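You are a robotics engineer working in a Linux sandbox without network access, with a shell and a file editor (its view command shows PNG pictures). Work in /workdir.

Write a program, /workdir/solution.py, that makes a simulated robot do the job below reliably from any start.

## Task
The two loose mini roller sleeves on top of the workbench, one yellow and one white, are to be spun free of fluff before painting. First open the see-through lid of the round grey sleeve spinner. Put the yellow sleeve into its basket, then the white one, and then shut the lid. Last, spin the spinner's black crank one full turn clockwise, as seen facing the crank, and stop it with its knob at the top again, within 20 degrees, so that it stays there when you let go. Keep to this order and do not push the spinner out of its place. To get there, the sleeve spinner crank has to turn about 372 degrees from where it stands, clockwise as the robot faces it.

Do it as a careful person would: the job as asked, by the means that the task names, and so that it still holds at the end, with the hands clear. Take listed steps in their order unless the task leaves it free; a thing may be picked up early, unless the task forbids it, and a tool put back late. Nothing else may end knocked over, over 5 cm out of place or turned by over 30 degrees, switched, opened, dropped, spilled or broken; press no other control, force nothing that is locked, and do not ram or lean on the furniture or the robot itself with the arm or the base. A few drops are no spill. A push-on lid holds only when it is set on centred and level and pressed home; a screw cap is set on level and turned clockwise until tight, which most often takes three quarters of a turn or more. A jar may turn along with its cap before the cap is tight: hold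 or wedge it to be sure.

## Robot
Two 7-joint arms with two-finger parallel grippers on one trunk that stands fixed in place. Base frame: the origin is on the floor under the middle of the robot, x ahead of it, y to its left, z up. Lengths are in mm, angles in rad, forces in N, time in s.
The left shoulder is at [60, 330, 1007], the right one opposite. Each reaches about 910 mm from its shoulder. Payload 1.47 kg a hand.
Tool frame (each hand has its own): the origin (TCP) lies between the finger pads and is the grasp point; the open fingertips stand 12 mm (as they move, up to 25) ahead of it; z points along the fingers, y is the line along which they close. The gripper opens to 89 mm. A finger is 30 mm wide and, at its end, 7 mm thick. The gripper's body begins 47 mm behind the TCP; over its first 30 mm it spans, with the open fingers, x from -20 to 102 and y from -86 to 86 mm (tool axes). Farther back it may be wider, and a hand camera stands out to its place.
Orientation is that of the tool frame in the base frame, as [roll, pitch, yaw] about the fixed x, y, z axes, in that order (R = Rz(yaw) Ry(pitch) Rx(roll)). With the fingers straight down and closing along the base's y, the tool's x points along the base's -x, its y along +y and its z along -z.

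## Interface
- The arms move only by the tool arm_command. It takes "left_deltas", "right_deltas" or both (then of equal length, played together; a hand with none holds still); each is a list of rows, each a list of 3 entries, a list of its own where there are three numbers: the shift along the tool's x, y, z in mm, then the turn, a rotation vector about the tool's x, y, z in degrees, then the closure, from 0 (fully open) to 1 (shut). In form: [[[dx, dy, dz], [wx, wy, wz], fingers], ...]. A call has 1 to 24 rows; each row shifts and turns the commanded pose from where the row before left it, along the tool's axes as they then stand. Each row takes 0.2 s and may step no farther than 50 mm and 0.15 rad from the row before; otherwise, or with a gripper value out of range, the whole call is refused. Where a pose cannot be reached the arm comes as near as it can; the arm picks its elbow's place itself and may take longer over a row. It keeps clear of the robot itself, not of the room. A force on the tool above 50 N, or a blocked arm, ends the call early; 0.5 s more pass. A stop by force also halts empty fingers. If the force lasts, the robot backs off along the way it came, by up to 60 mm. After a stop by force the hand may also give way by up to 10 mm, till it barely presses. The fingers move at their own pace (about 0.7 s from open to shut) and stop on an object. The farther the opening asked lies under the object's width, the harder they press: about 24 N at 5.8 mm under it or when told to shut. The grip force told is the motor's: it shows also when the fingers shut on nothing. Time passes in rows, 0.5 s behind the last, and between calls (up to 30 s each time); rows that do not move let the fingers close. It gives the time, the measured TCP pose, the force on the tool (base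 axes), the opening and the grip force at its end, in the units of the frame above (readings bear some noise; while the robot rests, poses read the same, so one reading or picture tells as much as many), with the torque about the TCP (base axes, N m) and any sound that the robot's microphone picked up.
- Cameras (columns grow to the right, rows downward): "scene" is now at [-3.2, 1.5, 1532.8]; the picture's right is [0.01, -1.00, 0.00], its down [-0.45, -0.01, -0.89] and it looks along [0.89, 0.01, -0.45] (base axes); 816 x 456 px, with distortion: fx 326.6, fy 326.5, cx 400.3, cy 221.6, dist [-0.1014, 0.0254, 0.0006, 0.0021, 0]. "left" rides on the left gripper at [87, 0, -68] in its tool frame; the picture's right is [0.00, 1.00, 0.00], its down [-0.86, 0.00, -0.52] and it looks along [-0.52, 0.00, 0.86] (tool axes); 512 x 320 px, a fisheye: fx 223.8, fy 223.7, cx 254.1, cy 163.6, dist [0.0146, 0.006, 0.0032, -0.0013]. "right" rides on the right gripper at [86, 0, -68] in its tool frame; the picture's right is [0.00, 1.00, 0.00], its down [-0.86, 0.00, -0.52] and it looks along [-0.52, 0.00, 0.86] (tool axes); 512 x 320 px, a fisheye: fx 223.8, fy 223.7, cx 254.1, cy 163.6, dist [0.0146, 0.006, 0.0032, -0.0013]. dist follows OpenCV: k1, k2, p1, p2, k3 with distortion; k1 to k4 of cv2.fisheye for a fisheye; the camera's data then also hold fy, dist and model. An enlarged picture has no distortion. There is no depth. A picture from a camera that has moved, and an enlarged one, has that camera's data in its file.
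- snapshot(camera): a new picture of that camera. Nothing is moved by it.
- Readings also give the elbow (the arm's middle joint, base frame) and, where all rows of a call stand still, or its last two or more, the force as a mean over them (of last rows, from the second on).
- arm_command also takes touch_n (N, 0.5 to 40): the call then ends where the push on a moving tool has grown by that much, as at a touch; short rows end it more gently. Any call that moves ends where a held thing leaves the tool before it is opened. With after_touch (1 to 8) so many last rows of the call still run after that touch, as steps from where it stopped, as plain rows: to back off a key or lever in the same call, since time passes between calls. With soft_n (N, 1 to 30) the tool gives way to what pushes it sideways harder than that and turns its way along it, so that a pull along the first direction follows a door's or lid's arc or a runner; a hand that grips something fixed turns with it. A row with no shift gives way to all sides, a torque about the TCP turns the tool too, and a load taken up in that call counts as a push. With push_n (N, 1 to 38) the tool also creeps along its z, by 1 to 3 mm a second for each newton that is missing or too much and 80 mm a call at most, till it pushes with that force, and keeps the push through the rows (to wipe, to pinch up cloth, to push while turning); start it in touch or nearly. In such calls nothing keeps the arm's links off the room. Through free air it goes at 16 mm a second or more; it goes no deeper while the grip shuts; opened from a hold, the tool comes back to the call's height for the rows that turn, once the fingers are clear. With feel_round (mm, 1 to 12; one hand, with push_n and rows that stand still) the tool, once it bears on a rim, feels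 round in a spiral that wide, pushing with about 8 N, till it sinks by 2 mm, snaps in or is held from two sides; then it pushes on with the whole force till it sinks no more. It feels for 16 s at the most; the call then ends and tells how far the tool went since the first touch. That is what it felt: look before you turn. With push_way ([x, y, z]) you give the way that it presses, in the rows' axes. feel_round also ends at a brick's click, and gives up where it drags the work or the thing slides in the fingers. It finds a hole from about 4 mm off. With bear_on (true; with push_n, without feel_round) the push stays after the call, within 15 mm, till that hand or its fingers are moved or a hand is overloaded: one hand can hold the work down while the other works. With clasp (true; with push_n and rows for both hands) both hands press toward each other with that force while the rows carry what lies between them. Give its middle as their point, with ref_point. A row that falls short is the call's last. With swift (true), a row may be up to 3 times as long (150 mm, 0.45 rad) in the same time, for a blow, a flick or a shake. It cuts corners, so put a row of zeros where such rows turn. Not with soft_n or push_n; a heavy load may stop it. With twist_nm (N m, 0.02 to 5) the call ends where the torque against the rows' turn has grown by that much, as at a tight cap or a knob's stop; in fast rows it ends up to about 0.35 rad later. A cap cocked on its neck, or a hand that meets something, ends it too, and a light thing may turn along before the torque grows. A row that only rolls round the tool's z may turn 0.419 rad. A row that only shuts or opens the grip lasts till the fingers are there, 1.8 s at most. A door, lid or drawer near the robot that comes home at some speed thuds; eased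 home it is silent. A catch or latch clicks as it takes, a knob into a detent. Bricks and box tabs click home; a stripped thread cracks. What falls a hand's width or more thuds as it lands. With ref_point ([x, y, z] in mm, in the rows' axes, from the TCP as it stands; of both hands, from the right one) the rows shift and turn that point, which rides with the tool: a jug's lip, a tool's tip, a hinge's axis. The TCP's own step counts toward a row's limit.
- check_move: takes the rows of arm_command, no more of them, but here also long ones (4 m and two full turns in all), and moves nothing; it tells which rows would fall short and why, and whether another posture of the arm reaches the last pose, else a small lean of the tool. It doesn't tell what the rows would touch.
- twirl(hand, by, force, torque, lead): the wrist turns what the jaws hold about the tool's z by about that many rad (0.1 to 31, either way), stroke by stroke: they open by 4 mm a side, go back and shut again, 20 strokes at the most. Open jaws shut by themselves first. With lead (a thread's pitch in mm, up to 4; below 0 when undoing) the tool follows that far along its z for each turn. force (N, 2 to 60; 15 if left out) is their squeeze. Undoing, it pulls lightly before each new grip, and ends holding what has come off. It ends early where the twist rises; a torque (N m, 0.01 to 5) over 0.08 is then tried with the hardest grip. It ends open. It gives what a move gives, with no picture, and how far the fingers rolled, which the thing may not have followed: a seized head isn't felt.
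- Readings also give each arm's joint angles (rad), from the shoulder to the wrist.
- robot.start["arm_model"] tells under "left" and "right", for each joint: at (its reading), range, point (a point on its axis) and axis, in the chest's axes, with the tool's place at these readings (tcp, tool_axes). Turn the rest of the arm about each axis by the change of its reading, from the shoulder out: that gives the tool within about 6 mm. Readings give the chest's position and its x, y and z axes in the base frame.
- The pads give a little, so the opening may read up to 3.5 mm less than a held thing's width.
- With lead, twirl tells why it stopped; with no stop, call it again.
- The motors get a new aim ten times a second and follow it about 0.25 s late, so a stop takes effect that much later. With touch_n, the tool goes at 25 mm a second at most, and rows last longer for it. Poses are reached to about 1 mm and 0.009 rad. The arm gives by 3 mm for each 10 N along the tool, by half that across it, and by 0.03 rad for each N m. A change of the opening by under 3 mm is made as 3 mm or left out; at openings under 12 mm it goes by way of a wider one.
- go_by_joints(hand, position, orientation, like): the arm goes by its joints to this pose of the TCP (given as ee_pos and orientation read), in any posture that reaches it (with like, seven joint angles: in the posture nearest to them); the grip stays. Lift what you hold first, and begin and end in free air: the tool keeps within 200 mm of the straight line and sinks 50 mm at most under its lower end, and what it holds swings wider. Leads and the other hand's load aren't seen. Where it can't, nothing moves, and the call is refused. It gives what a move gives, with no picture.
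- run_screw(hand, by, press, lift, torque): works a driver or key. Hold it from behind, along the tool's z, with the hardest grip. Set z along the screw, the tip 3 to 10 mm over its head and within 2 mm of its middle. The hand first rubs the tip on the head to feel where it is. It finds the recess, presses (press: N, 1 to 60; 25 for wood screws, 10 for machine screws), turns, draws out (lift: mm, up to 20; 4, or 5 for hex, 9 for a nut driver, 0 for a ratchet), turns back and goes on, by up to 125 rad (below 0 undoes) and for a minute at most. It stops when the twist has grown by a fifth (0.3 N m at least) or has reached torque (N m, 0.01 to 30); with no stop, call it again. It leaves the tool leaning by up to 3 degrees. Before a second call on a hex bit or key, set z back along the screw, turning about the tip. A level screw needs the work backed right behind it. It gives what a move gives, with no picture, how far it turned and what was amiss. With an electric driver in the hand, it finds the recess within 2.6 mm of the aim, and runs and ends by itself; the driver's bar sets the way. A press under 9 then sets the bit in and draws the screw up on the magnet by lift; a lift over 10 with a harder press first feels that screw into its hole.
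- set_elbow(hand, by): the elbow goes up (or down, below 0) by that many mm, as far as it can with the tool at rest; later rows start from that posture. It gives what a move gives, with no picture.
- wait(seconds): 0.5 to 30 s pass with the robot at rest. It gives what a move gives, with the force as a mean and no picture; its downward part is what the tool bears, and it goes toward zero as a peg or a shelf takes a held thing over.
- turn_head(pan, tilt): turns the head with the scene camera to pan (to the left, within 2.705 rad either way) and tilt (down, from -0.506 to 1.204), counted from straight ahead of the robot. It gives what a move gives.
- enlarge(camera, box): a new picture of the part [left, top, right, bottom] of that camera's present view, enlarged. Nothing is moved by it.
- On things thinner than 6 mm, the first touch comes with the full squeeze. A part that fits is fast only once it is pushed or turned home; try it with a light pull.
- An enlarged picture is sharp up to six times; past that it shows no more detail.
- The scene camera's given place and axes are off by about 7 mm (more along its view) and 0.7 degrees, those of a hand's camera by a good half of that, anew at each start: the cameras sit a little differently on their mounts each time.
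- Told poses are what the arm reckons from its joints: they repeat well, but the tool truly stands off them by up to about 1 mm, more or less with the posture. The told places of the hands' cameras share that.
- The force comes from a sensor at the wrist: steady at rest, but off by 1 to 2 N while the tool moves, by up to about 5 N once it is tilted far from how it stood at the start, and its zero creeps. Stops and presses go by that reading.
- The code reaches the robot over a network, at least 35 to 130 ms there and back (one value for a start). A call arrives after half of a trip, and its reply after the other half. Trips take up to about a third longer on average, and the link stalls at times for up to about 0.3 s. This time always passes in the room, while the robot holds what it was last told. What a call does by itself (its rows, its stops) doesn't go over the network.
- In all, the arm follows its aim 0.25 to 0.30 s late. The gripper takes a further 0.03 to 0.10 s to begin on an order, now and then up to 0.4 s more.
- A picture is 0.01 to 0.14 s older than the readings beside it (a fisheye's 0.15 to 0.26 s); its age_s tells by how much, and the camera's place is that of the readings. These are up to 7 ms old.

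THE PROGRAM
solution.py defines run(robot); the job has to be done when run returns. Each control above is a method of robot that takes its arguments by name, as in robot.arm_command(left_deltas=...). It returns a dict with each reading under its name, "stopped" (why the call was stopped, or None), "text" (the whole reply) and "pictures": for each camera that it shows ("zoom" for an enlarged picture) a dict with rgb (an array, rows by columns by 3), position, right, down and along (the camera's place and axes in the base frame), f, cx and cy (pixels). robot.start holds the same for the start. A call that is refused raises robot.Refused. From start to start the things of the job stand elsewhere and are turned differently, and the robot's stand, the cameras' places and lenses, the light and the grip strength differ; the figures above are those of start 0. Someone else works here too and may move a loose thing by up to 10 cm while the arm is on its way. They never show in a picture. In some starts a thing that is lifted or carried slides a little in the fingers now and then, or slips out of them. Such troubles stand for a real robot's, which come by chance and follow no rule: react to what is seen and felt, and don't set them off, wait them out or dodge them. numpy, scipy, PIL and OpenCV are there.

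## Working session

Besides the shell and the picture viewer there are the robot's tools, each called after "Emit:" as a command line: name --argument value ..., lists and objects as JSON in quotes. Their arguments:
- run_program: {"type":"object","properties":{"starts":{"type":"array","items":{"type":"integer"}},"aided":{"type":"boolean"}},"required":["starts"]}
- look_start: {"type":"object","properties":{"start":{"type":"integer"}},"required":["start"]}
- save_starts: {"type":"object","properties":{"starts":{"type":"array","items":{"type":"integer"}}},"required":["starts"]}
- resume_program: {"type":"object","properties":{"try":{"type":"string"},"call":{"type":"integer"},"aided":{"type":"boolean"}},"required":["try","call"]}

Start 0 reads:
t: 0.0
left_ee_pos: [326.8, 330.9, 1229.8]
left_orientation: [-3.141, 0.002, -3.14]
left_contact_force: [0.0, 0.0, 0.0]
left_ft_torque: [0.0, 0.0, 0.0]
left_grip_width: 88.8
left_gripper_force: 0.0
left_joint angles: [1.518, -0.897, -0.567, 1.693, -0.541, 2.183, -2.334]
left_elbow: [77.8, 532.0, 1225.1]
right_ee_pos: [326.7, -329.8, 1229.4]
right_orientation: [-3.14, 0.0, -3.142]
right_contact_force: [0.0, 0.0, 0.0]
right_ft_torque: [0.0, 0.0, 0.0]
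right_grip_width: 88.8
right_gripper_force: 0.2
right_joint angles: [1.054, -0.702, -0.497, 1.731, -0.349, 2.025, -2.639]
right_elbow: [6.0, -476.1, 1261.0]
chest position: [-0.1, -0.0, 1007.0]
chest axes: [[1.0, 0.0, 0.0], [0.0, 1.0, 0.0], [0.0, 0.0, 1.0]]
head pan, tilt: [0.014, 0.469]
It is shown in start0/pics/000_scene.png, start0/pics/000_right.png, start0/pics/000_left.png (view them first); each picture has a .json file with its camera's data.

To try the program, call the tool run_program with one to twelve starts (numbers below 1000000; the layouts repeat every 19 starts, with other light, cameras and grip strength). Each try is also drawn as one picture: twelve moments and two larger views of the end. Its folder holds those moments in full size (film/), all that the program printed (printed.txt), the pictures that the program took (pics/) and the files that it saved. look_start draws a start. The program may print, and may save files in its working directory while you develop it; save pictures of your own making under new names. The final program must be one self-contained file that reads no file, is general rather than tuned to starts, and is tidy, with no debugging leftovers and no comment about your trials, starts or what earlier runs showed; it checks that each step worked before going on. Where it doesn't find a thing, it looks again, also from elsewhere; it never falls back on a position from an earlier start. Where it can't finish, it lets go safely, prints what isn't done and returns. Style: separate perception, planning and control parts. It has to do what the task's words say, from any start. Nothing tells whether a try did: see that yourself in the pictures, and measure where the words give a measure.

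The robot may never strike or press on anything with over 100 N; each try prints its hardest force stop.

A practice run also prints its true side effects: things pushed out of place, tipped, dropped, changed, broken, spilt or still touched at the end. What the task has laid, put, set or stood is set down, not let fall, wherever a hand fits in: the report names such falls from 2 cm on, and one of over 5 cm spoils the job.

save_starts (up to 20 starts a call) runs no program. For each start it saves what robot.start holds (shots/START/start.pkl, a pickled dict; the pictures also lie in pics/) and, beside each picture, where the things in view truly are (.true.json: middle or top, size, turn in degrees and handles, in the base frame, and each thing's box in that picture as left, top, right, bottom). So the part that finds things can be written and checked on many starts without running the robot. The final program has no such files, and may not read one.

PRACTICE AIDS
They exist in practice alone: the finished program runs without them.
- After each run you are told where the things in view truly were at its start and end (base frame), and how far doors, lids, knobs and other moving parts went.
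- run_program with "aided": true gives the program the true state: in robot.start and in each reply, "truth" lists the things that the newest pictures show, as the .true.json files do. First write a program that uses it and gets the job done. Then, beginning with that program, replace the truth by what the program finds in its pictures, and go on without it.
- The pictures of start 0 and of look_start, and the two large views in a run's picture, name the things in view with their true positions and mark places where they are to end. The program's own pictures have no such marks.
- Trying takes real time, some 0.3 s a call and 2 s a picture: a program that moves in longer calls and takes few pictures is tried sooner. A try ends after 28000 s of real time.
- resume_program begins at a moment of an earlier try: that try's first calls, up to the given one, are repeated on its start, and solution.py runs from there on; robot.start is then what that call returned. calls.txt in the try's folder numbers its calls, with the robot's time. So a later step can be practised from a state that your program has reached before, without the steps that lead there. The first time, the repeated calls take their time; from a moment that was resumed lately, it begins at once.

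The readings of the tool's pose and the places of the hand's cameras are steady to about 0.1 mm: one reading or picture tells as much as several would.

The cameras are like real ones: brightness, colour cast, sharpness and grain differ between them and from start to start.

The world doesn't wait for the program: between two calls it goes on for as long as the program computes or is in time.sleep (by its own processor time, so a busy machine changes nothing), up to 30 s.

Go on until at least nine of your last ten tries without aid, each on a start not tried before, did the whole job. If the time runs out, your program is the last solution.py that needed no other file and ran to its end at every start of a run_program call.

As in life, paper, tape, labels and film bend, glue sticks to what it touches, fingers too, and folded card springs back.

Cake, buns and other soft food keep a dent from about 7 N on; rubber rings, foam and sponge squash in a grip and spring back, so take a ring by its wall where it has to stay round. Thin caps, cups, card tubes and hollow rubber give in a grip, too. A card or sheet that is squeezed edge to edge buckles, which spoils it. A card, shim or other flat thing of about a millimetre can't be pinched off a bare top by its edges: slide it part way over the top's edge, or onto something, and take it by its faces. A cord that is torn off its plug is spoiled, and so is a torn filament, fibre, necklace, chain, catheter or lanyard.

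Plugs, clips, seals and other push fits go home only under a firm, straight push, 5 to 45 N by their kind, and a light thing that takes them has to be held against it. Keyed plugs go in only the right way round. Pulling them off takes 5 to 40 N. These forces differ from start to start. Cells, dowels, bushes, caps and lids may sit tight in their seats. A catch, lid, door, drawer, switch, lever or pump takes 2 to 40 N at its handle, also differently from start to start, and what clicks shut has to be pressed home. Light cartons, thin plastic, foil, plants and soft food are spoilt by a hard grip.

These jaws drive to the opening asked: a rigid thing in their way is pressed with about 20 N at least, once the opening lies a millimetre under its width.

```bash
cd /workdir; ls -laR . | head -50; for f in start0/pics/*.json; do echo $f; cat $f; echo; done; nproc; free -g; python3 -c "import cv2, numpy, scipy; print(cv2.__version__, numpy.__version__, scipy.__version__)"
```

```text
.:
total 16
drwxr-xr-x  4 agent agent 4096 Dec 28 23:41 .
drwxr-xr-x 22 root  root  4096 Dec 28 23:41 ..
drwxr-xr-x  2 agent agent 4096 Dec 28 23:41 pics
drwxr-xr-x  3 agent agent 4096 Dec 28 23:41 start0

./pics:
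total 8
drwxr-xr-x 2 agent agent 4096 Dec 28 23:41 .
drwxr-xr-x 4 agent agent 4096 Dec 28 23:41 ..

./start0:
total 12
drwxr-xr-x 3 agent agent 4096 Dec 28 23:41 .
drwxr-xr-x 4 agent agent 4096 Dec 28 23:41 ..
drwxr-xr-x 2 agent agent 4096 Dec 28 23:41 pics

./start0/pics:
total 1040
drwxr-xr-x 2 agent agent   4096 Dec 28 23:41 .
drwxr-xr-x 3 agent agent   4096 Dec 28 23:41 ..
-rw-r--r-- 1 agent agent    266 Jan  1  1970 000_left.json
-rw-r--r-- 1 agent agent 273956 Jan  1  1970 000_left.png
-rw-r--r-- 1 agent agent    269 Jan  1  1970 000_right.json
-rw-r--r-- 1 agent agent 261686 Jan  1  1970 000_right.png
-rw-r--r-- 1 agent agent    270 Jan  1  1970 000_scene.json
-rw-r--r-- 1 agent agent 506120 Jan  1  1970 000_scene.png
start0/pics/000_left.json
{"position": [239.8, 329.6, 1297.6], "right": [-0.0033, 1.0, -0.0005], "down": [0.8548, 0.003, 0.519], "along": [0.519, 0.0013, -0.8548], "f": 223.8, "cx": 254.1, "cy": 163.6, "fy": 223.7, "dist": [0.0146, 0.006, 0.0032, -0.0013], "model": "fisheye", "age_s": 0.193}
start0/pics/000_right.json
{"position": [239.1, -329.2, 1297.3], "right": [-0.0013, 1.0, -0.0011], "down": [0.8561, 0.0016, 0.5168], "along": [0.5168, -0.0003, -0.8561], "f": 223.8, "cx": 254.1, "cy": 163.6, "fy": 223.7, "dist": [0.0146, 0.006, 0.0032, -0.0013], "model": "fisheye", "age_s": 0.2}
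start0/pics/000_scene.json
{"position": [-3.2, 1.5, 1532.8], "right": [0.0146, -0.9999, 0.0], "down": [-0.4526, -0.0066, -0.8917], "along": [0.8916, 0.013, -0.4527], "f": 326.6, "cx": 400.3, "cy": 221.6, "fy": 326.5, "dist": [-0.1014, 0.0254, 0.0006, 0.0021, 0], "model": "radial", "age_s": 0.097}
2
               total        used        free      shared  buff/cache   available
Mem:               3           0           3           0           0           3
Swap:              0           0           0
4.12.0 2.3.5 1.16.1
```

View /workdir/start0/pics/000_scene.png

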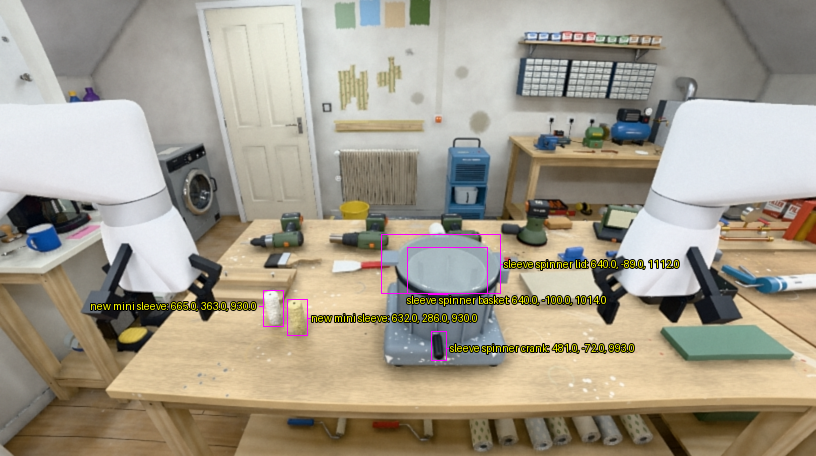

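View /workdir/start0/pics/000_right.png

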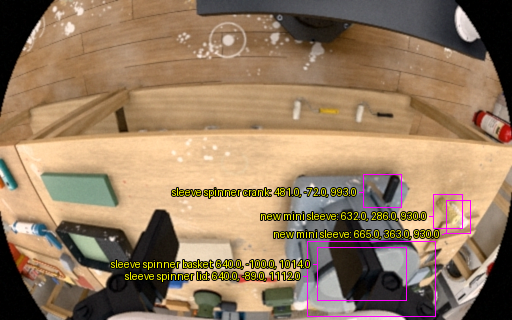

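View /workdir/start0/pics/000_left.png

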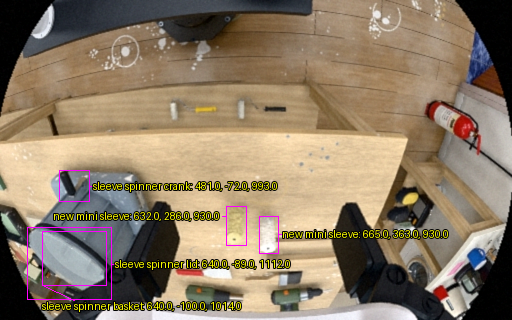

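Emit:
save_starts --starts '[0,1,2,3,4,5,6,7,8,9,10,11,12,13,14,15,16,17,18]'

```text
shots/0: start.pkl, pics/000_scene.true.json, pics/000_right.true.json, pics/000_left.true.json
shots/1: start.pkl, pics/000_scene.true.json, pics/000_right.true.json, pics/000_left.true.json
shots/2: start.pkl, pics/000_scene.true.json, pics/000_right.true.json, pics/000_left.true.json
shots/3: start.pkl, pics/000_scene.true.json, pics/000_right.true.json, pics/000_left.true.json
shots/4: start.pkl, pics/000_scene.true.json, pics/000_right.true.json, pics/000_left.true.json
shots/5: start.pkl, pics/000_scene.true.json, pics/000_right.true.json, pics/000_left.true.json
shots/6: start.pkl, pics/000_scene.true.json, pics/000_right.true.json, pics/000_left.true.json
shots/7: start.pkl, pics/000_scene.true.json, pics/000_right.true.json, pics/000_left.true.json
shots/8: start.pkl, pics/000_scene.true.json, pics/000_right.true.json, pics/000_left.true.json
shots/9: start.pkl, pics/000_scene.true.json, pics/000_right.true.json, pics/000_left.true.json
shots/10: start.pkl, pics/000_scene.true.json, pics/000_right.true.json, pics/000_left.true.json
shots/11: start.pkl, pics/000_scene.true.json, pics/000_right.true.json, pics/000_left.true.json
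shots/12: start.pkl, pics/000_scene.true.json, pics/000_right.true.json, pics/000_left.true.json
shots/13: start.pkl, pics/000_scene.true.json, pics/000_right.true.json, pics/000_left.true.json
shots/14: start.pkl, pics/000_scene.true.json, pics/000_right.true.json, pics/000_left.true.json
shots/15: start.pkl, pics/000_scene.true.json, pics/000_right.true.json, pics/000_left.true.json
shots/16: start.pkl, pics/000_scene.true.json, pics/000_right.true.json, pics/000_left.true.json
shots/17: start.pkl, pics/000_scene.true.json, pics/000_right.true.json, pics/000_left.true.json
shots/18: start.pkl, pics/000_scene.true.json, pics/000_right.true.json, pics/000_left.true.json
```

```bash
cd /workdir; ls shots/0 shots/0/pics; cat shots/0/pics/000_scene.true.json; echo; python3 -c "
import pickle
d=pickle.load(open('shots/0/start.pkl','rb'))
for k,v in d.items():
    if k=='pictures':
        for c,p in v.items():
            print(c,{a:(b if a!='rgb' else b.shape) for a,b in p.items()})
    else: print(k,':',v)
"
```

```text
shots/0:
pics
start.pkl

shots/0/pics:
000_left.json
000_left.png
000_left.true.json
000_right.json
000_right.png
000_right.true.json
000_scene.json
000_scene.png
000_scene.true.json
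{"time_s": 0.0, "things": [{"name": "sleeve spinner lid", "centre": [640.0, -89.0, 1112.0], "handles": [[640.0, 45.0, 1115.0]], "moves": "turns", "axis": [1.0, 0.0, 0.0], "pivot": [640.0, -230.0, 1115.0], "now": -0.0, "shut_open": [0.0, 100.0], "box": [381, 234, 500, 293]}, {"name": "new mini sleeve", "centre": [632.0, 286.0, 930.0], "size": [36.0, 36.0, 100.0], "yaw": 51.0, "tilt": 0, "foot_top_z": [880.0, 980.0], "box": [287, 299, 307, 335]}, {"name": "new mini sleeve", "centre": [665.0, 363.0, 930.0], "size": [36.0, 36.0, 100.0], "yaw": 146.0, "tilt": 0, "foot_top_z": [880.0, 980.0], "box": [263, 290, 283, 326]}, {"name": "sleeve spinner crank", "centre": [481.0, -72.0, 993.0], "handles": [[465.0, -69.0, 1009.0]], "moves": "turns", "axis": [1.0, 0.0, 0.0], "pivot": [510.0, -80.0, 955.0], "now": 168.0, "shut_open": [0.0, 360.0], "box": [431, 331, 446, 360]}, {"name": "sleeve spinner basket", "centre": [640.0, -100.0, 1014.0], "moves": "turns", "axis": [0.0, 0.0, 1.0], "pivot": [640.0, -100.0, 980.0], "now": 1008.0, "shut_open": [0.0, 360.0], "box": [407, 247, 487, 293]}]}
stopped : None
text : t: 0.0
left_ee_pos: [326.8, 330.9, 1229.8]
left_orientation: [-3.141, 0.002, -3.14]
left_contact_force: [0.0, 0.0, 0.0]
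left_ft_torque: [0.0, 0.0, 0.0]
left_grip_width: 88.8
left_gripper_force: 0.0
left_joint angles: [1.518, -0.897, -0.567, 1.693, -0.541, 2.183, -2.334]
left_elbow: [77.8, 532.0, 1225.1]
right_ee_pos: [326.7, -329.8, 1229.4]
right_orientation: [-3.14, 0.0, -3.142]
right_contact_force: [0.0, 0.0, 0.0]
right_ft_torque: [0.0, 0.0, 0.0]
right_grip_width: 88.8
right_gripper_force: 0.2
right_joint angles: [1.054, -0.702, -0.497, 1.731, -0.349, 2.025, -2.639]
right_elbow: [6.0, -476.1, 1261.0]
chest position: [-0.1, -0.0, 1007.0]
chest axes: [[1.0, 0.0, 0.0], [0.0, 1.0, 0.0], [0.0, 0.0, 1.0]]
head pan, tilt: [0.014, 0.469]
t : 0.0
left_ee_pos : [326.8, 330.9, 1229.8]
left_orientation : [-3.141, 0.002, -3.14]
left_contact_force : [0.0, 0.0, 0.0]
left_ft_torque : [0.0, 0.0, 0.0]
left_grip_width : 88.8
left_gripper_force : 0.0
left_joint angles : [1.518, -0.897, -0.567, 1.693, -0.541, 2.183, -2.334]
left_elbow : [77.8, 532.0, 1225.1]
right_ee_pos : [326.7, -329.8, 1229.4]
right_orientation : [-3.14, 0.0, -3.142]
right_contact_force : [0.0, 0.0, 0.0]
right_ft_torque : [0.0, 0.0, 0.0]
right_grip_width : 88.8
right_gripper_force : 0.2
right_joint angles : [1.054, -0.702, -0.497, 1.731, -0.349, 2.025, -2.639]
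right_elbow : [6.0, -476.1, 1261.0]
chest position : [-0.1, -0.0, 1007.0]
chest axes : [[1.0, 0.0, 0.0], [0.0, 1.0, 0.0], [0.0, 0.0, 1.0]]
head pan, tilt : [0.014, 0.469]
scene {'position': array([-3.2000e+00,  1.5000e+00,  1.5328e+03]), 'right': array([ 0.0146, -0.9999,  0.    ]), 'down': array([-0.4526, -0.0066, -0.8917]), 'along': array([ 0.8916,  0.013 , -0.4527]), 'f': 326.6, 'cx': 400.3, 'cy': 221.6, 'fy': 326.5, 'dist': array([-0.1014,  0.0254,  0.0006,  0.0021,  0.    ]), 'model': 'radial', 'age_s': 0.097, 'rgb': (456, 816, 3)}
right {'position': array([ 239.1, -329.2, 1297.3]), 'right': array([-0.0013,  1.    , -0.0011]), 'down': array([0.8561, 0.0016, 0.5168]), 'along': array([ 5.168e-01, -3.000e-04, -8.561e-01]), 'f': 223.8, 'cx': 254.1, 'cy': 163.6, 'fy': 223.7, 'dist': array([ 0.0146,  0.006 ,  0.0032, -0.0013]), 'model': 'fisheye', 'age_s': 0.2, 'rgb': (320, 512, 3)}
left {'position': array([ 239.8,  329.6, 1297.6]), 'right': array([-3.3e-03,  1.0e+00, -5.0e-04]), 'down': array([0.8548, 0.003 , 0.519 ]), 'along': array([ 0.519 ,  0.0013, -0.8548]), 'f': 223.8, 'cx': 254.1, 'cy': 163.6, 'fy': 223.7, 'dist': array([ 0.0146,  0.006 ,  0.0032, -0.0013]), 'model': 'fisheye', 'age_s': 0.193, 'rgb': (320, 512, 3)}
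arm_model : {'left': {'at': [1.51896, -0.8964, -0.56776, 1.69332, -0.54175, 2.18411, -2.33333], 'range': [[-3.05433, 3.05433], [-2.02458, 2.05949], [-3.05433, 3.05433], [-0.05236, 3.15905], [-3.05433, 3.05433], [-1.65806, 3.10669], [-3.05433, 3.05433]], 'point': [[60.0, 330.0, 0.0], [60.0, 330.0, 0.0], [48.1, 558.5, 183.0], [77.8, 532.4, 217.5], [273.5, 385.7, 469.5], [273.5, 385.7, 469.5], [326.4, 330.9, 372.7]], 'axis': [[0.0, 0.0, -1.0], [0.9987, 0.0518, 0.0], [0.0405, -0.78, -0.6245], [0.8246, 0.379, -0.42], [-0.565, 0.5896, -0.5772], [0.7214, 0.6925, 0.0012], [-0.0022, 0.0006, 1.0]], 'slides': [False, False, False, False, False, False, False], 'tcp': [326.7, 330.8, 222.9], 'tool_axes': [[-1.0, -0.0025, -0.0022], [-0.0025, 1.0, -0.0006], [0.0022, -0.0006, -1.0]]}, 'right': {'at': [1.05348, -0.70092, -0.49655, 1.73084, -0.34976, 2.02511, -2.63964], 'range': [[-3.05433, 3.05433], [-2.02458, 2.05949], [-3.05433, 3.05433], [-0.05236, 3.15905], [-3.05433, 3.05433], [-1.65806, 3.10669], [-3.05433, 3.05433]], 'point': [[60.0, -330.0, 0.0], [60.0, -330.0, 0.0], [-33.4, -494.2, 223.9], [5.7, -476.0, 253.7], [260.3, -366.2, 469.2], [260.3, -366.2, 469.2], [326.9, -329.7, 372.1]], 'axis': [[0.0, 0.0, 1.0], [-0.8692, 0.4945, 0.0], [-0.3189, -0.5605, 0.7642], [-0.5841, 0.7513, 0.3073], [0.7877, 0.4332, 0.438], [-0.4816, 0.8764, -0.0008], [-0.0004, -0.0012, -1.0]], 'slides': [False, False, False, False, False, False, False], 'tcp': [326.8, -329.8, 222.3], 'tool_axes': [[-1.0, -0.0004, 0.0004], [-0.0004, 1.0, -0.0012], [-0.0004, -0.0012, -1.0]]}}
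```

```bash
cd /workdir; python3 -c "
import json,pickle
for s in range(19):
    t=json.load(open(f'shots/{s}/pics/000_scene.true.json'))
    d=pickle.load(open(f'shots/{s}/start.pkl','rb'))
    print('==',s,d['left_ee_pos'],d['right_ee_pos'],d['chest position'],d['head pan, tilt'], d['pictures']['scene']['position'])
    for x in t['things']:
        x.pop('box'); x.pop('moves',0); x.pop('shut_open',0)
        print('  ',' '.join(f'{k}={v}' for k,v in x.items()).replace('.0,',',').replace('.0]',']').replace('name=','').replace('sleeve spinner ',''))
"
python3 -c "
import cv2,numpy as np
ims=[cv2.imread(f'/workdir/shots/{s}/pics/000_scene.png') for s in range(19)]
ims.append(np.zeros_like(ims[0]))
for k in range(0,20,6):
    g=ims[k:k+6]
    while len(g)<6: g.append(np.zeros_like(ims[0]))
    cv2.imwrite(f'/tmp/m{k//6}.png',np.vstack([np.hstack(g[i:i+2]) for i in (0,2,4)]))
"
```

```text
== 0 [326.8, 330.9, 1229.8] [326.7, -329.8, 1229.4] [-0.1, -0.0, 1007.0] [0.014, 0.469] [-3.2000e+00  1.5000e+00  1.5328e+03]
   lid centre=[640, -89, 1112] handles=[[640, 45, 1115]] axis=[1, 0, 0] pivot=[640, -230, 1115] now=-0.0
   new mini sleeve centre=[632, 286, 930] size=[36, 36, 100] yaw=51.0 tilt=0 foot_top_z=[880, 980]
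   new mini sleeve centre=[665, 363, 930] size=[36, 36, 100] yaw=146.0 tilt=0 foot_top_z=[880, 980]
   crank centre=[481, -72, 993] handles=[[465, -69, 1009]] axis=[1, 0, 0] pivot=[510, -80, 955] now=168.0
   basket centre=[640, -100, 1014] axis=[0, 0, 1] pivot=[640, -100, 980] now=1008.0
== 1 [327.0, 330.5, 1229.7] [327.6, -329.4, 1229.6] [0.1, -0.1, 1007.0] [0.136, 0.585] [  -7.2   13.1 1521.7]
   lid centre=[640, -139, 1112] handles=[[640, -5, 1115]] axis=[1, 0, 0] pivot=[640, -280, 1115] now=-0.0
   new mini sleeve centre=[779, 144, 930] size=[36, 36, 100] yaw=-166.0 tilt=0 foot_top_z=[880, 980]
   new mini sleeve centre=[478, 107, 930] size=[36, 36, 100] yaw=-115.0 tilt=0 foot_top_z=[880, 980]
   crank centre=[481, -122, 993] handles=[[465, -119, 1009]] axis=[1, 0, 0] pivot=[510, -130, 955] now=168.0
   basket centre=[640, -150, 1014] axis=[0, 0, 1] pivot=[640, -150, 980] now=1008.0
== 2 [327.2, 330.6, 1229.5] [326.3, -330.3, 1228.9] [0.1, -0.0, 1007.1] [-0.106, 0.557] [  -6.   -10.3 1524.2]
   lid centre=[690, -139, 1112] handles=[[690, -5, 1115]] axis=[1, 0, 0] pivot=[690, -280, 1115] now=-0.0
   new mini sleeve centre=[619, 325, 930] size=[36, 36, 100] yaw=135.0 tilt=0 foot_top_z=[880, 980]
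   new mini sleeve centre=[821, 180, 930] size=[36, 36, 100] yaw=32.0 tilt=0 foot_top_z=[880, 980]
   crank centre=[531, -122, 993] handles=[[515, -119, 1009]] axis=[1, 0, 0] pivot=[560, -130, 955] now=168.0
== 3 [326.9, 330.1, 1229.3] [327.3, -330.5, 1229.4] [-0.2, -0.0, 1007.1] [-0.012, 0.562] [-5.6000e+00 -1.3000e+00  1.5238e+03]
   lid centre=[640, -139, 1112] handles=[[640, -5, 1115]] axis=[1, 0, 0] pivot=[640, -280, 1115] now=-0.0
   new mini sleeve centre=[454, -21, 930] size=[36, 36, 100] yaw=21.0 tilt=0 foot_top_z=[880, 980]
   new mini sleeve centre=[787, 264, 930] size=[36, 36, 100] yaw=173.0 tilt=0 foot_top_z=[880, 980]
   crank centre=[481, -122, 993] handles=[[465, -119, 1009]] axis=[1, 0, 0] pivot=[510, -130, 955] now=168.0
   basket centre=[640, -150, 1014] axis=[0, 0, 1] pivot=[640, -150, 980] now=1008.0
== 4 [327.2, 330.5, 1229.3] [327.6, -329.6, 1228.9] [0.0, 0.1, 1006.9] [0.241, 0.675] [ -12.4   21.9 1513.1]
   lid centre=[640, -39, 1112] handles=[[640, 95, 1115]] axis=[1, 0, 0] pivot=[640, -180, 1115] now=-0.0
   new mini sleeve centre=[534, 398, 930] size=[36, 36, 100] yaw=107.0 tilt=0 foot_top_z=[880, 980]
   new mini sleeve centre=[648, 239, 930] size=[36, 36, 100] yaw=4.0 tilt=0 foot_top_z=[880, 980]
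   crank centre=[481, -22, 993] handles=[[465, -19, 1009]] axis=[1, 0, 0] pivot=[510, -30, 955] now=168.0
== 5 [327.5, 330.3, 1229.4] [326.9, -329.9, 1229.5] [-0.1, -0.1, 1006.9] [-0.005, 0.531] [-4.7000e+00 -5.0000e-01  1.5268e+03]
   lid centre=[640, -139, 1112] handles=[[640, -5, 1115]] axis=[1, 0, 0] pivot=[640, -280, 1115] now=-0.0
   new mini sleeve centre=[521, 205, 930] size=[36, 36, 100] yaw=-97.0 tilt=0 foot_top_z=[880, 980]
   new mini sleeve centre=[727, 88, 930] size=[36, 36, 100] yaw=-14.0 tilt=0 foot_top_z=[880, 980]
   crank centre=[481, -122, 993] handles=[[465, -119, 1009]] axis=[1, 0, 0] pivot=[510, -130, 955] now=168.0
   basket centre=[640, -150, 1014] axis=[0, 0, 1] pivot=[640, -150, 980] now=1008.0
== 6 [326.8, 330.1, 1229.9] [327.0, -329.9, 1229.2] [-0.2, 0.1, 1006.9] [-0.141, 0.457] [  -3.9  -14.  1534. ]
   lid centre=[640, -89, 1112] handles=[[640, 45, 1115]] axis=[1, 0, 0] pivot=[640, -230, 1115] now=-0.0
   new mini sleeve centre=[774, 181, 930] size=[36, 36, 100] yaw=173.0 tilt=0 foot_top_z=[880, 980]
   new mini sleeve centre=[638, 235, 930] size=[36, 36, 100] yaw=123.0 tilt=0 foot_top_z=[880, 980]
   crank centre=[481, -72, 993] handles=[[465, -69, 1009]] axis=[1, 0, 0] pivot=[510, -80, 955] now=168.0
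   basket centre=[640, -100, 1014] axis=[0, 0, 1] pivot=[640, -100, 980] now=1008.0
== 7 [327.2, 330.5, 1229.7] [326.9, -329.7, 1229.7] [0.0, 0.0, 1007.2] [0.211, 0.511] [  -6.3   20.6 1528.8]
   lid centre=[640, -139, 1112] handles=[[640, -5, 1115]] axis=[1, 0, 0] pivot=[640, -280, 1115] now=-0.0
   new mini sleeve centre=[540, 304, 930] size=[36, 36, 100] yaw=-127.0 tilt=0 foot_top_z=[880, 980]
   new mini sleeve centre=[593, 246, 930] size=[36, 36, 100] yaw=6.0 tilt=0 foot_top_z=[880, 980]
   crank centre=[481, -122, 993] handles=[[465, -119, 1009]] axis=[1, 0, 0] pivot=[510, -130, 955] now=168.0
   basket centre=[640, -150, 1014] axis=[0, 0, 1] pivot=[640, -150, 980] now=1008.0
== 8 [327.4, 330.2, 1229.1] [327.1, -330.2, 1229.3] [0.0, 0.2, 1007.0] [-0.246, 0.621] [ -10.5  -23.1 1518.2]
   lid centre=[690, -89, 1112] handles=[[690, 45, 1115]] axis=[1, 0, 0] pivot=[690, -230, 1115] now=-0.0
   new mini sleeve centre=[553, 260, 930] size=[36, 36, 100] yaw=106.0 tilt=0 foot_top_z=[880, 980]
   new mini sleeve centre=[705, 86, 930] size=[36, 36, 100] yaw=-65.0 tilt=0 foot_top_z=[880, 980]
   crank centre=[531, -72, 993] handles=[[515, -69, 1009]] axis=[1, 0, 0] pivot=[560, -80, 955] now=168.0
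== 9 [327.1, 330.5, 1229.8] [326.9, -330.0, 1229.2] [-0.0, -0.1, 1006.9] [0.061, 0.466] [  -2.5    6.1 1532.8]
   lid centre=[690, -39, 1112] handles=[[690, 95, 1115]] axis=[1, 0, 0] pivot=[690, -180, 1115] now=-0.0
   new mini sleeve centre=[550, 395, 930] size=[36, 36, 100] yaw=12.0 tilt=0 foot_top_z=[880, 980]
   new mini sleeve centre=[689, 451, 930] size=[36, 36, 100] yaw=54.0 tilt=0 foot_top_z=[880, 980]
   crank centre=[531, -22, 993] handles=[[515, -19, 1009]] axis=[1, 0, 0] pivot=[560, -30, 955] now=168.0
== 10 [326.9, 330.7, 1229.4] [326.6, -330.0, 1229.5] [0.0, 0.1, 1007.0] [-0.124, 0.494] [  -4.5  -12.1 1530.4]
   lid centre=[690, -139, 1112] handles=[[690, -5, 1115]] axis=[1, 0, 0] pivot=[690, -280, 1115] now=-0.0
   new mini sleeve centre=[643, 148, 930] size=[36, 36, 100] yaw=54.0 tilt=0 foot_top_z=[880, 980]
   new mini sleeve centre=[572, 179, 930] size=[36, 36, 100] yaw=60.0 tilt=0 foot_top_z=[880, 980]
   crank centre=[531, -122, 993] handles=[[515, -119, 1009]] axis=[1, 0, 0] pivot=[560, -130, 955] now=168.0
== 11 [327.0, 330.4, 1229.3] [327.0, -330.2, 1229.5] [-0.1, 0.1, 1007.0] [0.054, 0.695] [ -10.7    5.  1511.5]
   lid centre=[640, -39, 1112] handles=[[640, 95, 1115]] axis=[1, 0, 0] pivot=[640, -180, 1115] now=-0.0
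   new mini sleeve centre=[553, 413, 930] size=[36, 36, 100] yaw=-19.0 tilt=0 foot_top_z=[880, 980]
   new mini sleeve centre=[761, 270, 930] size=[36, 36, 100] yaw=107.0 tilt=0 foot_top_z=[880, 980]
   crank centre=[481, -22, 993] handles=[[465, -19, 1009]] axis=[1, 0, 0] pivot=[510, -30, 955] now=168.0
== 12 [327.2, 330.3, 1229.3] [327.4, -330.4, 1228.6] [-0.1, 0.0, 1007.1] [-0.014, 0.518] [-4.3000e+00 -1.4000e+00  1.5281e+03]
   lid centre=[640, -139, 1112] handles=[[640, -5, 1115]] axis=[1, 0, 0] pivot=[640, -280, 1115] now=-0.0
   new mini sleeve centre=[768, 243, 930] size=[36, 36, 100] yaw=106.0 tilt=0 foot_top_z=[880, 980]
   new mini sleeve centre=[667, 60, 930] size=[36, 36, 100] yaw=-176.0 tilt=0 foot_top_z=[880, 980]
   crank centre=[481, -122, 993] handles=[[465, -119, 1009]] axis=[1, 0, 0] pivot=[510, -130, 955] now=168.0
   basket centre=[640, -150, 1014] axis=[0, 0, 1] pivot=[640, -150, 980] now=1008.0
== 13 [326.9, 329.5, 1230.0] [327.2, -330.3, 1229.3] [0.1, -0.1, 1006.9] [-0.538, 0.595] [ -20.2  -48.8 1520.7]
   lid centre=[354, -551, 1112] handles=[[449, -456, 1115]] axis=[0.71, -0.71, 0] pivot=[255, -651, 1115] now=-0.0
   new mini sleeve centre=[657, -402, 930] size=[36, 36, 100] yaw=135.0 tilt=0 foot_top_z=[880, 980]Traceback (most recent call last):
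  File "<string>", line 8, in <module>
    x.pop('box'); x.pop('moves',0); x.pop('shut_open',0)
    ~~~~~^^^^^^^
KeyError: 'box'
```

View /tmp/m0.png

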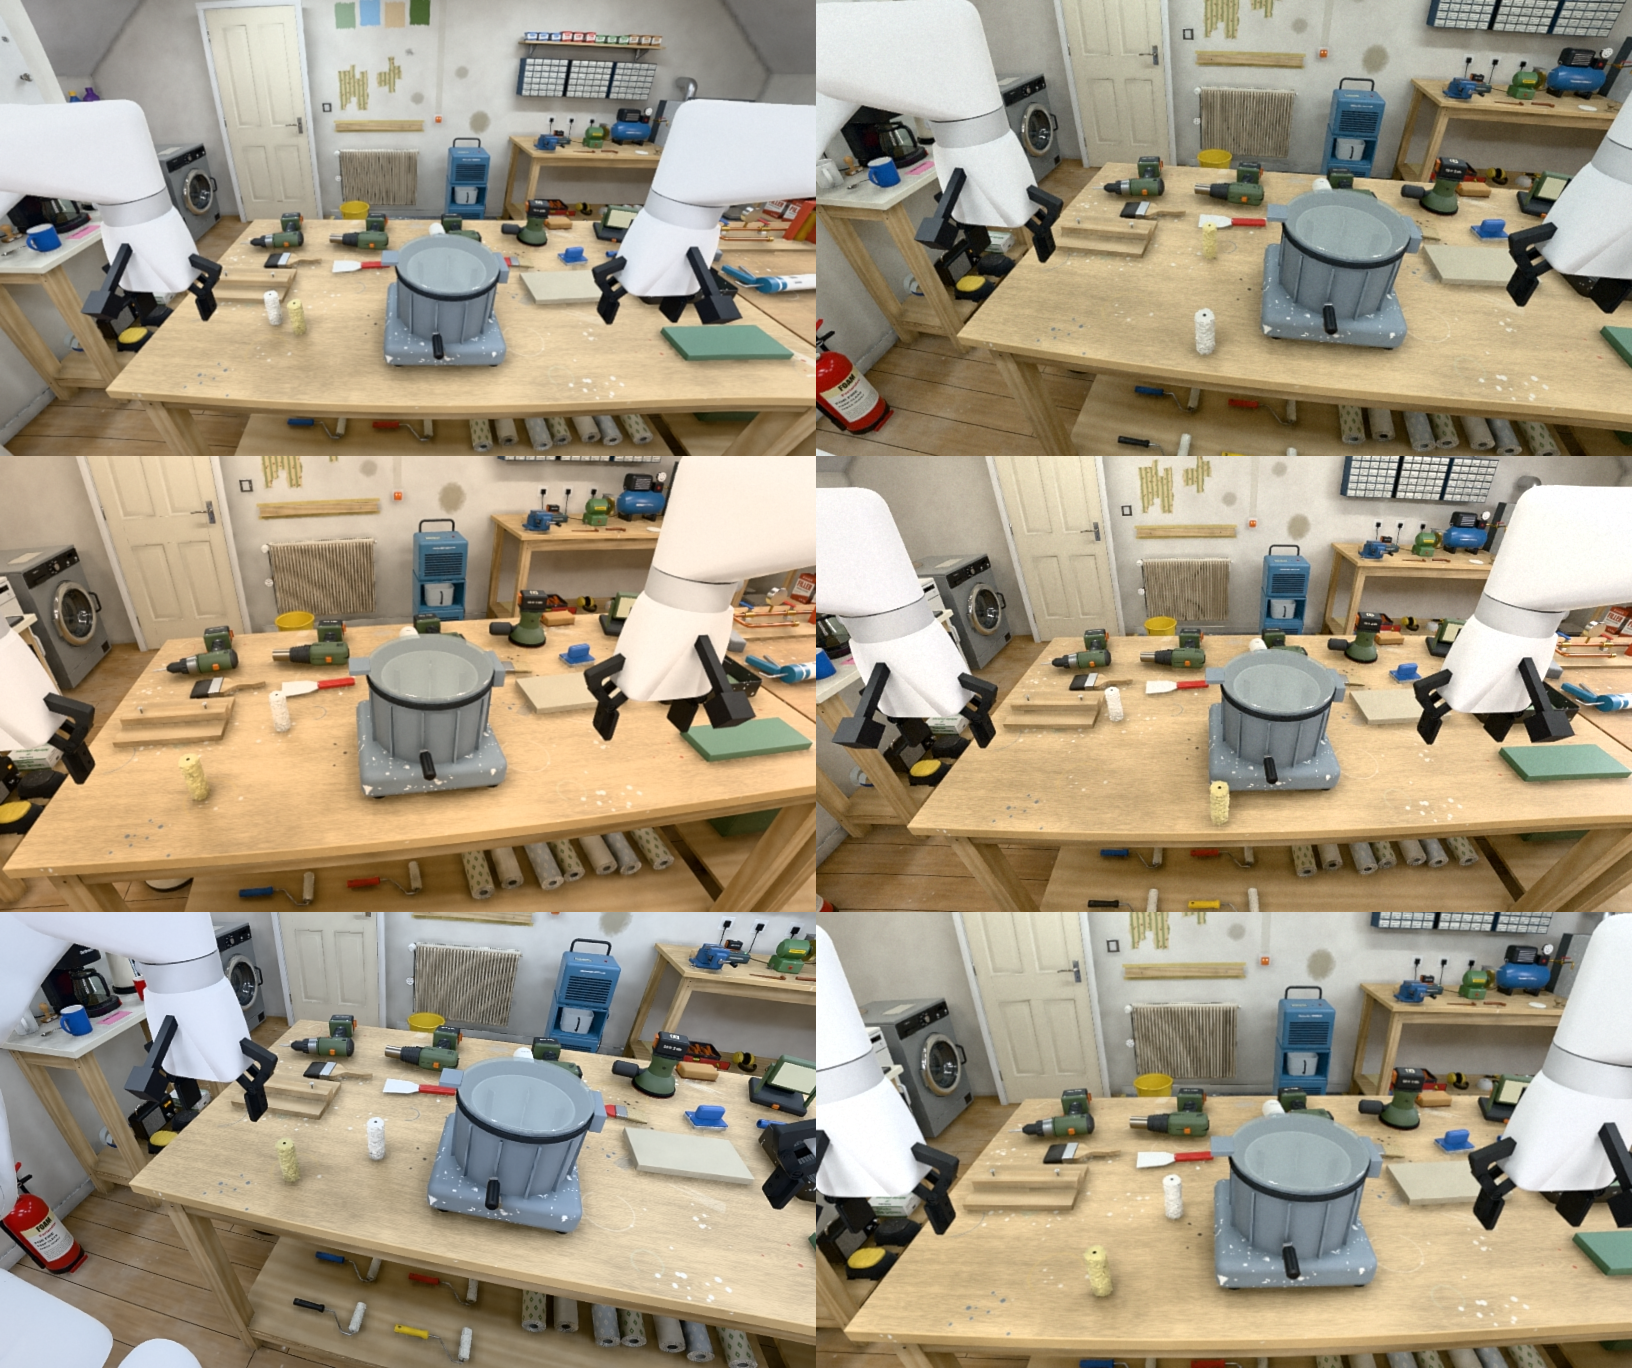

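```bash
cd /workdir; python3 -c "
import json,pickle
for s in range(13,19):
    t=json.load(open(f'shots/{s}/pics/000_scene.true.json'))
    d=pickle.load(open(f'shots/{s}/start.pkl','rb'))
    print('==',s,d['left_ee_pos'],d['right_ee_pos'],d['chest position'],d['head pan, tilt'], d['pictures']['scene']['position'])
    for x in t['things']:
        x.pop('box',0); x.pop('moves',0); x.pop('shut_open',0)
        print('  ',' '.join(f'{k}={v}' for k,v in x.items()).replace('.0,',',').replace('.0]',']').replace('name=','').replace('sleeve spinner ',''))
"

```

```text
== 13 [326.9, 329.5, 1230.0] [327.2, -330.3, 1229.3] [0.1, -0.1, 1006.9] [-0.538, 0.595] [ -20.2  -48.8 1520.7]
   lid centre=[354, -551, 1112] handles=[[449, -456, 1115]] axis=[0.71, -0.71, 0] pivot=[255, -651, 1115] now=-0.0
   new mini sleeve centre=[657, -402, 930] size=[36, 36, 100] yaw=135.0 tilt=0 foot_top_z=[880, 980]
   basket top=[346, -559, 977] size=[110, 110] yaw=63.0
   new mini sleeve centre=[385, -281, 930] size=[36, 36, 100] yaw=-93.0 tilt=0 foot_top_z=[880, 980]
   crank centre=[254, -427, 993] handles=[[245, -413, 1009]] axis=[0.71, -0.71, 0] pivot=[269, -453, 955] now=168.0
   basket centre=[346, -559, 1014] axis=[0, 0, 1] pivot=[346, -559, 980] now=1008.0
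   centre=[350, -555, 994] size=[260, 290, 228] yaw=135.0 tilt=0 foot_top_z=[880, 1108]
== 14 [327.6, 330.5, 1229.8] [326.5, -330.0, 1229.6] [-0.0, -0.1, 1007.0] [-0.241, 0.55] [  -8.   -23.2 1525. ]
   lid centre=[640, -139, 1112] handles=[[640, -5, 1115]] axis=[1, 0, 0] pivot=[640, -280, 1115] now=-0.0
   new mini sleeve centre=[593, 187, 930] size=[36, 36, 100] yaw=23.0 tilt=0 foot_top_z=[880, 980]
   new mini sleeve centre=[879, 266, 930] size=[36, 36, 100] yaw=21.0 tilt=0 foot_top_z=[880, 980]
   crank centre=[481, -122, 993] handles=[[465, -119, 1009]] axis=[1, 0, 0] pivot=[510, -130, 955] now=168.0
   basket centre=[640, -150, 1014] axis=[0, 0, 1] pivot=[640, -150, 980] now=1008.0
== 15 [327.2, 329.4, 1229.6] [327.0, -329.9, 1229.5] [-0.1, 0.0, 1007.0] [-0.086, 0.541] [  -5.3   -8.3 1525.9]
   lid centre=[640, -139, 1112] handles=[[640, -5, 1115]] axis=[1, 0, 0] pivot=[640, -280, 1115] now=-0.0
   new mini sleeve centre=[470, 46, 930] size=[36, 36, 100] yaw=-177.0 tilt=0 foot_top_z=[880, 980]
   new mini sleeve centre=[763, 144, 930] size=[36, 36, 100] yaw=-97.0 tilt=0 foot_top_z=[880, 980]
   crank centre=[481, -122, 993] handles=[[465, -119, 1009]] axis=[1, 0, 0] pivot=[510, -130, 955] now=168.0
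   basket centre=[640, -150, 1014] axis=[0, 0, 1] pivot=[640, -150, 980] now=1008.0
== 16 [327.7, 329.7, 1229.3] [326.8, -330.1, 1229.2] [0.1, 0.0, 1007.1] [-0.253, 0.653] [ -11.8  -23.3 1515.3]
   lid centre=[640, -89, 1112] handles=[[640, 45, 1115]] axis=[1, 0, 0] pivot=[640, -230, 1115] now=-0.0
   new mini sleeve centre=[474, 20, 930] size=[36, 36, 100] yaw=-177.0 tilt=0 foot_top_z=[880, 980]
   new mini sleeve centre=[731, 255, 930] size=[36, 36, 100] yaw=99.0 tilt=0 foot_top_z=[880, 980]
   crank centre=[481, -72, 993] handles=[[465, -69, 1009]] axis=[1, 0, 0] pivot=[510, -80, 955] now=168.0
   basket centre=[640, -100, 1014] axis=[0, 0, 1] pivot=[640, -100, 980] now=1008.0
== 17 [327.1, 330.4, 1229.5] [326.8, -330.0, 1229.2] [0.2, -0.1, 1007.2] [-0.19, 0.616] [  -9.1  -17.9 1518.7]
   lid centre=[640, -89, 1112] handles=[[640, 45, 1115]] axis=[1, 0, 0] pivot=[640, -230, 1115] now=-0.0
   new mini sleeve centre=[689, 344, 930] size=[36, 36, 100] yaw=-6.0 tilt=0 foot_top_z=[880, 980]
   new mini sleeve centre=[704, 247, 930] size=[36, 36, 100] yaw=-40.0 tilt=0 foot_top_z=[880, 980]
   crank centre=[481, -72, 993] handles=[[465, -69, 1009]] axis=[1, 0, 0] pivot=[510, -80, 955] now=168.0
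   basket centre=[640, -100, 1014] axis=[0, 0, 1] pivot=[640, -100, 980] now=1008.0
== 18 [327.0, 329.7, 1229.4] [327.4, -329.1, 1229.8] [-0.2, -0.0, 1007.1] [0.892, 0.684] [ -44.3   71.5 1512.2]
   lid centre=[586, 390, 1112] handles=[[491, 484, 1115]] axis=[0.71, 0.71, 0] pivot=[686, 290, 1115] now=-0.0
   new mini sleeve centre=[320, 643, 930] size=[36, 36, 100] yaw=-100.0 tilt=0 foot_top_z=[880, 980]
   new mini sleeve centre=[213, 514, 930] size=[36, 36, 100] yaw=-130.0 tilt=0 foot_top_z=[880, 980]
   crank centre=[462, 289, 993] handles=[[448, 280, 1009]] axis=[0.71, 0.71, 0] pivot=[488, 304, 955] now=168.0
   basket centre=[594, 382, 1014] axis=[0, 0, 1] pivot=[594, 382, 980] now=1008.0
   centre=[590, 385, 994] size=[260, 290, 228] yaw=-135.0 tilt=0 foot_top_z=[880, 1108]
```

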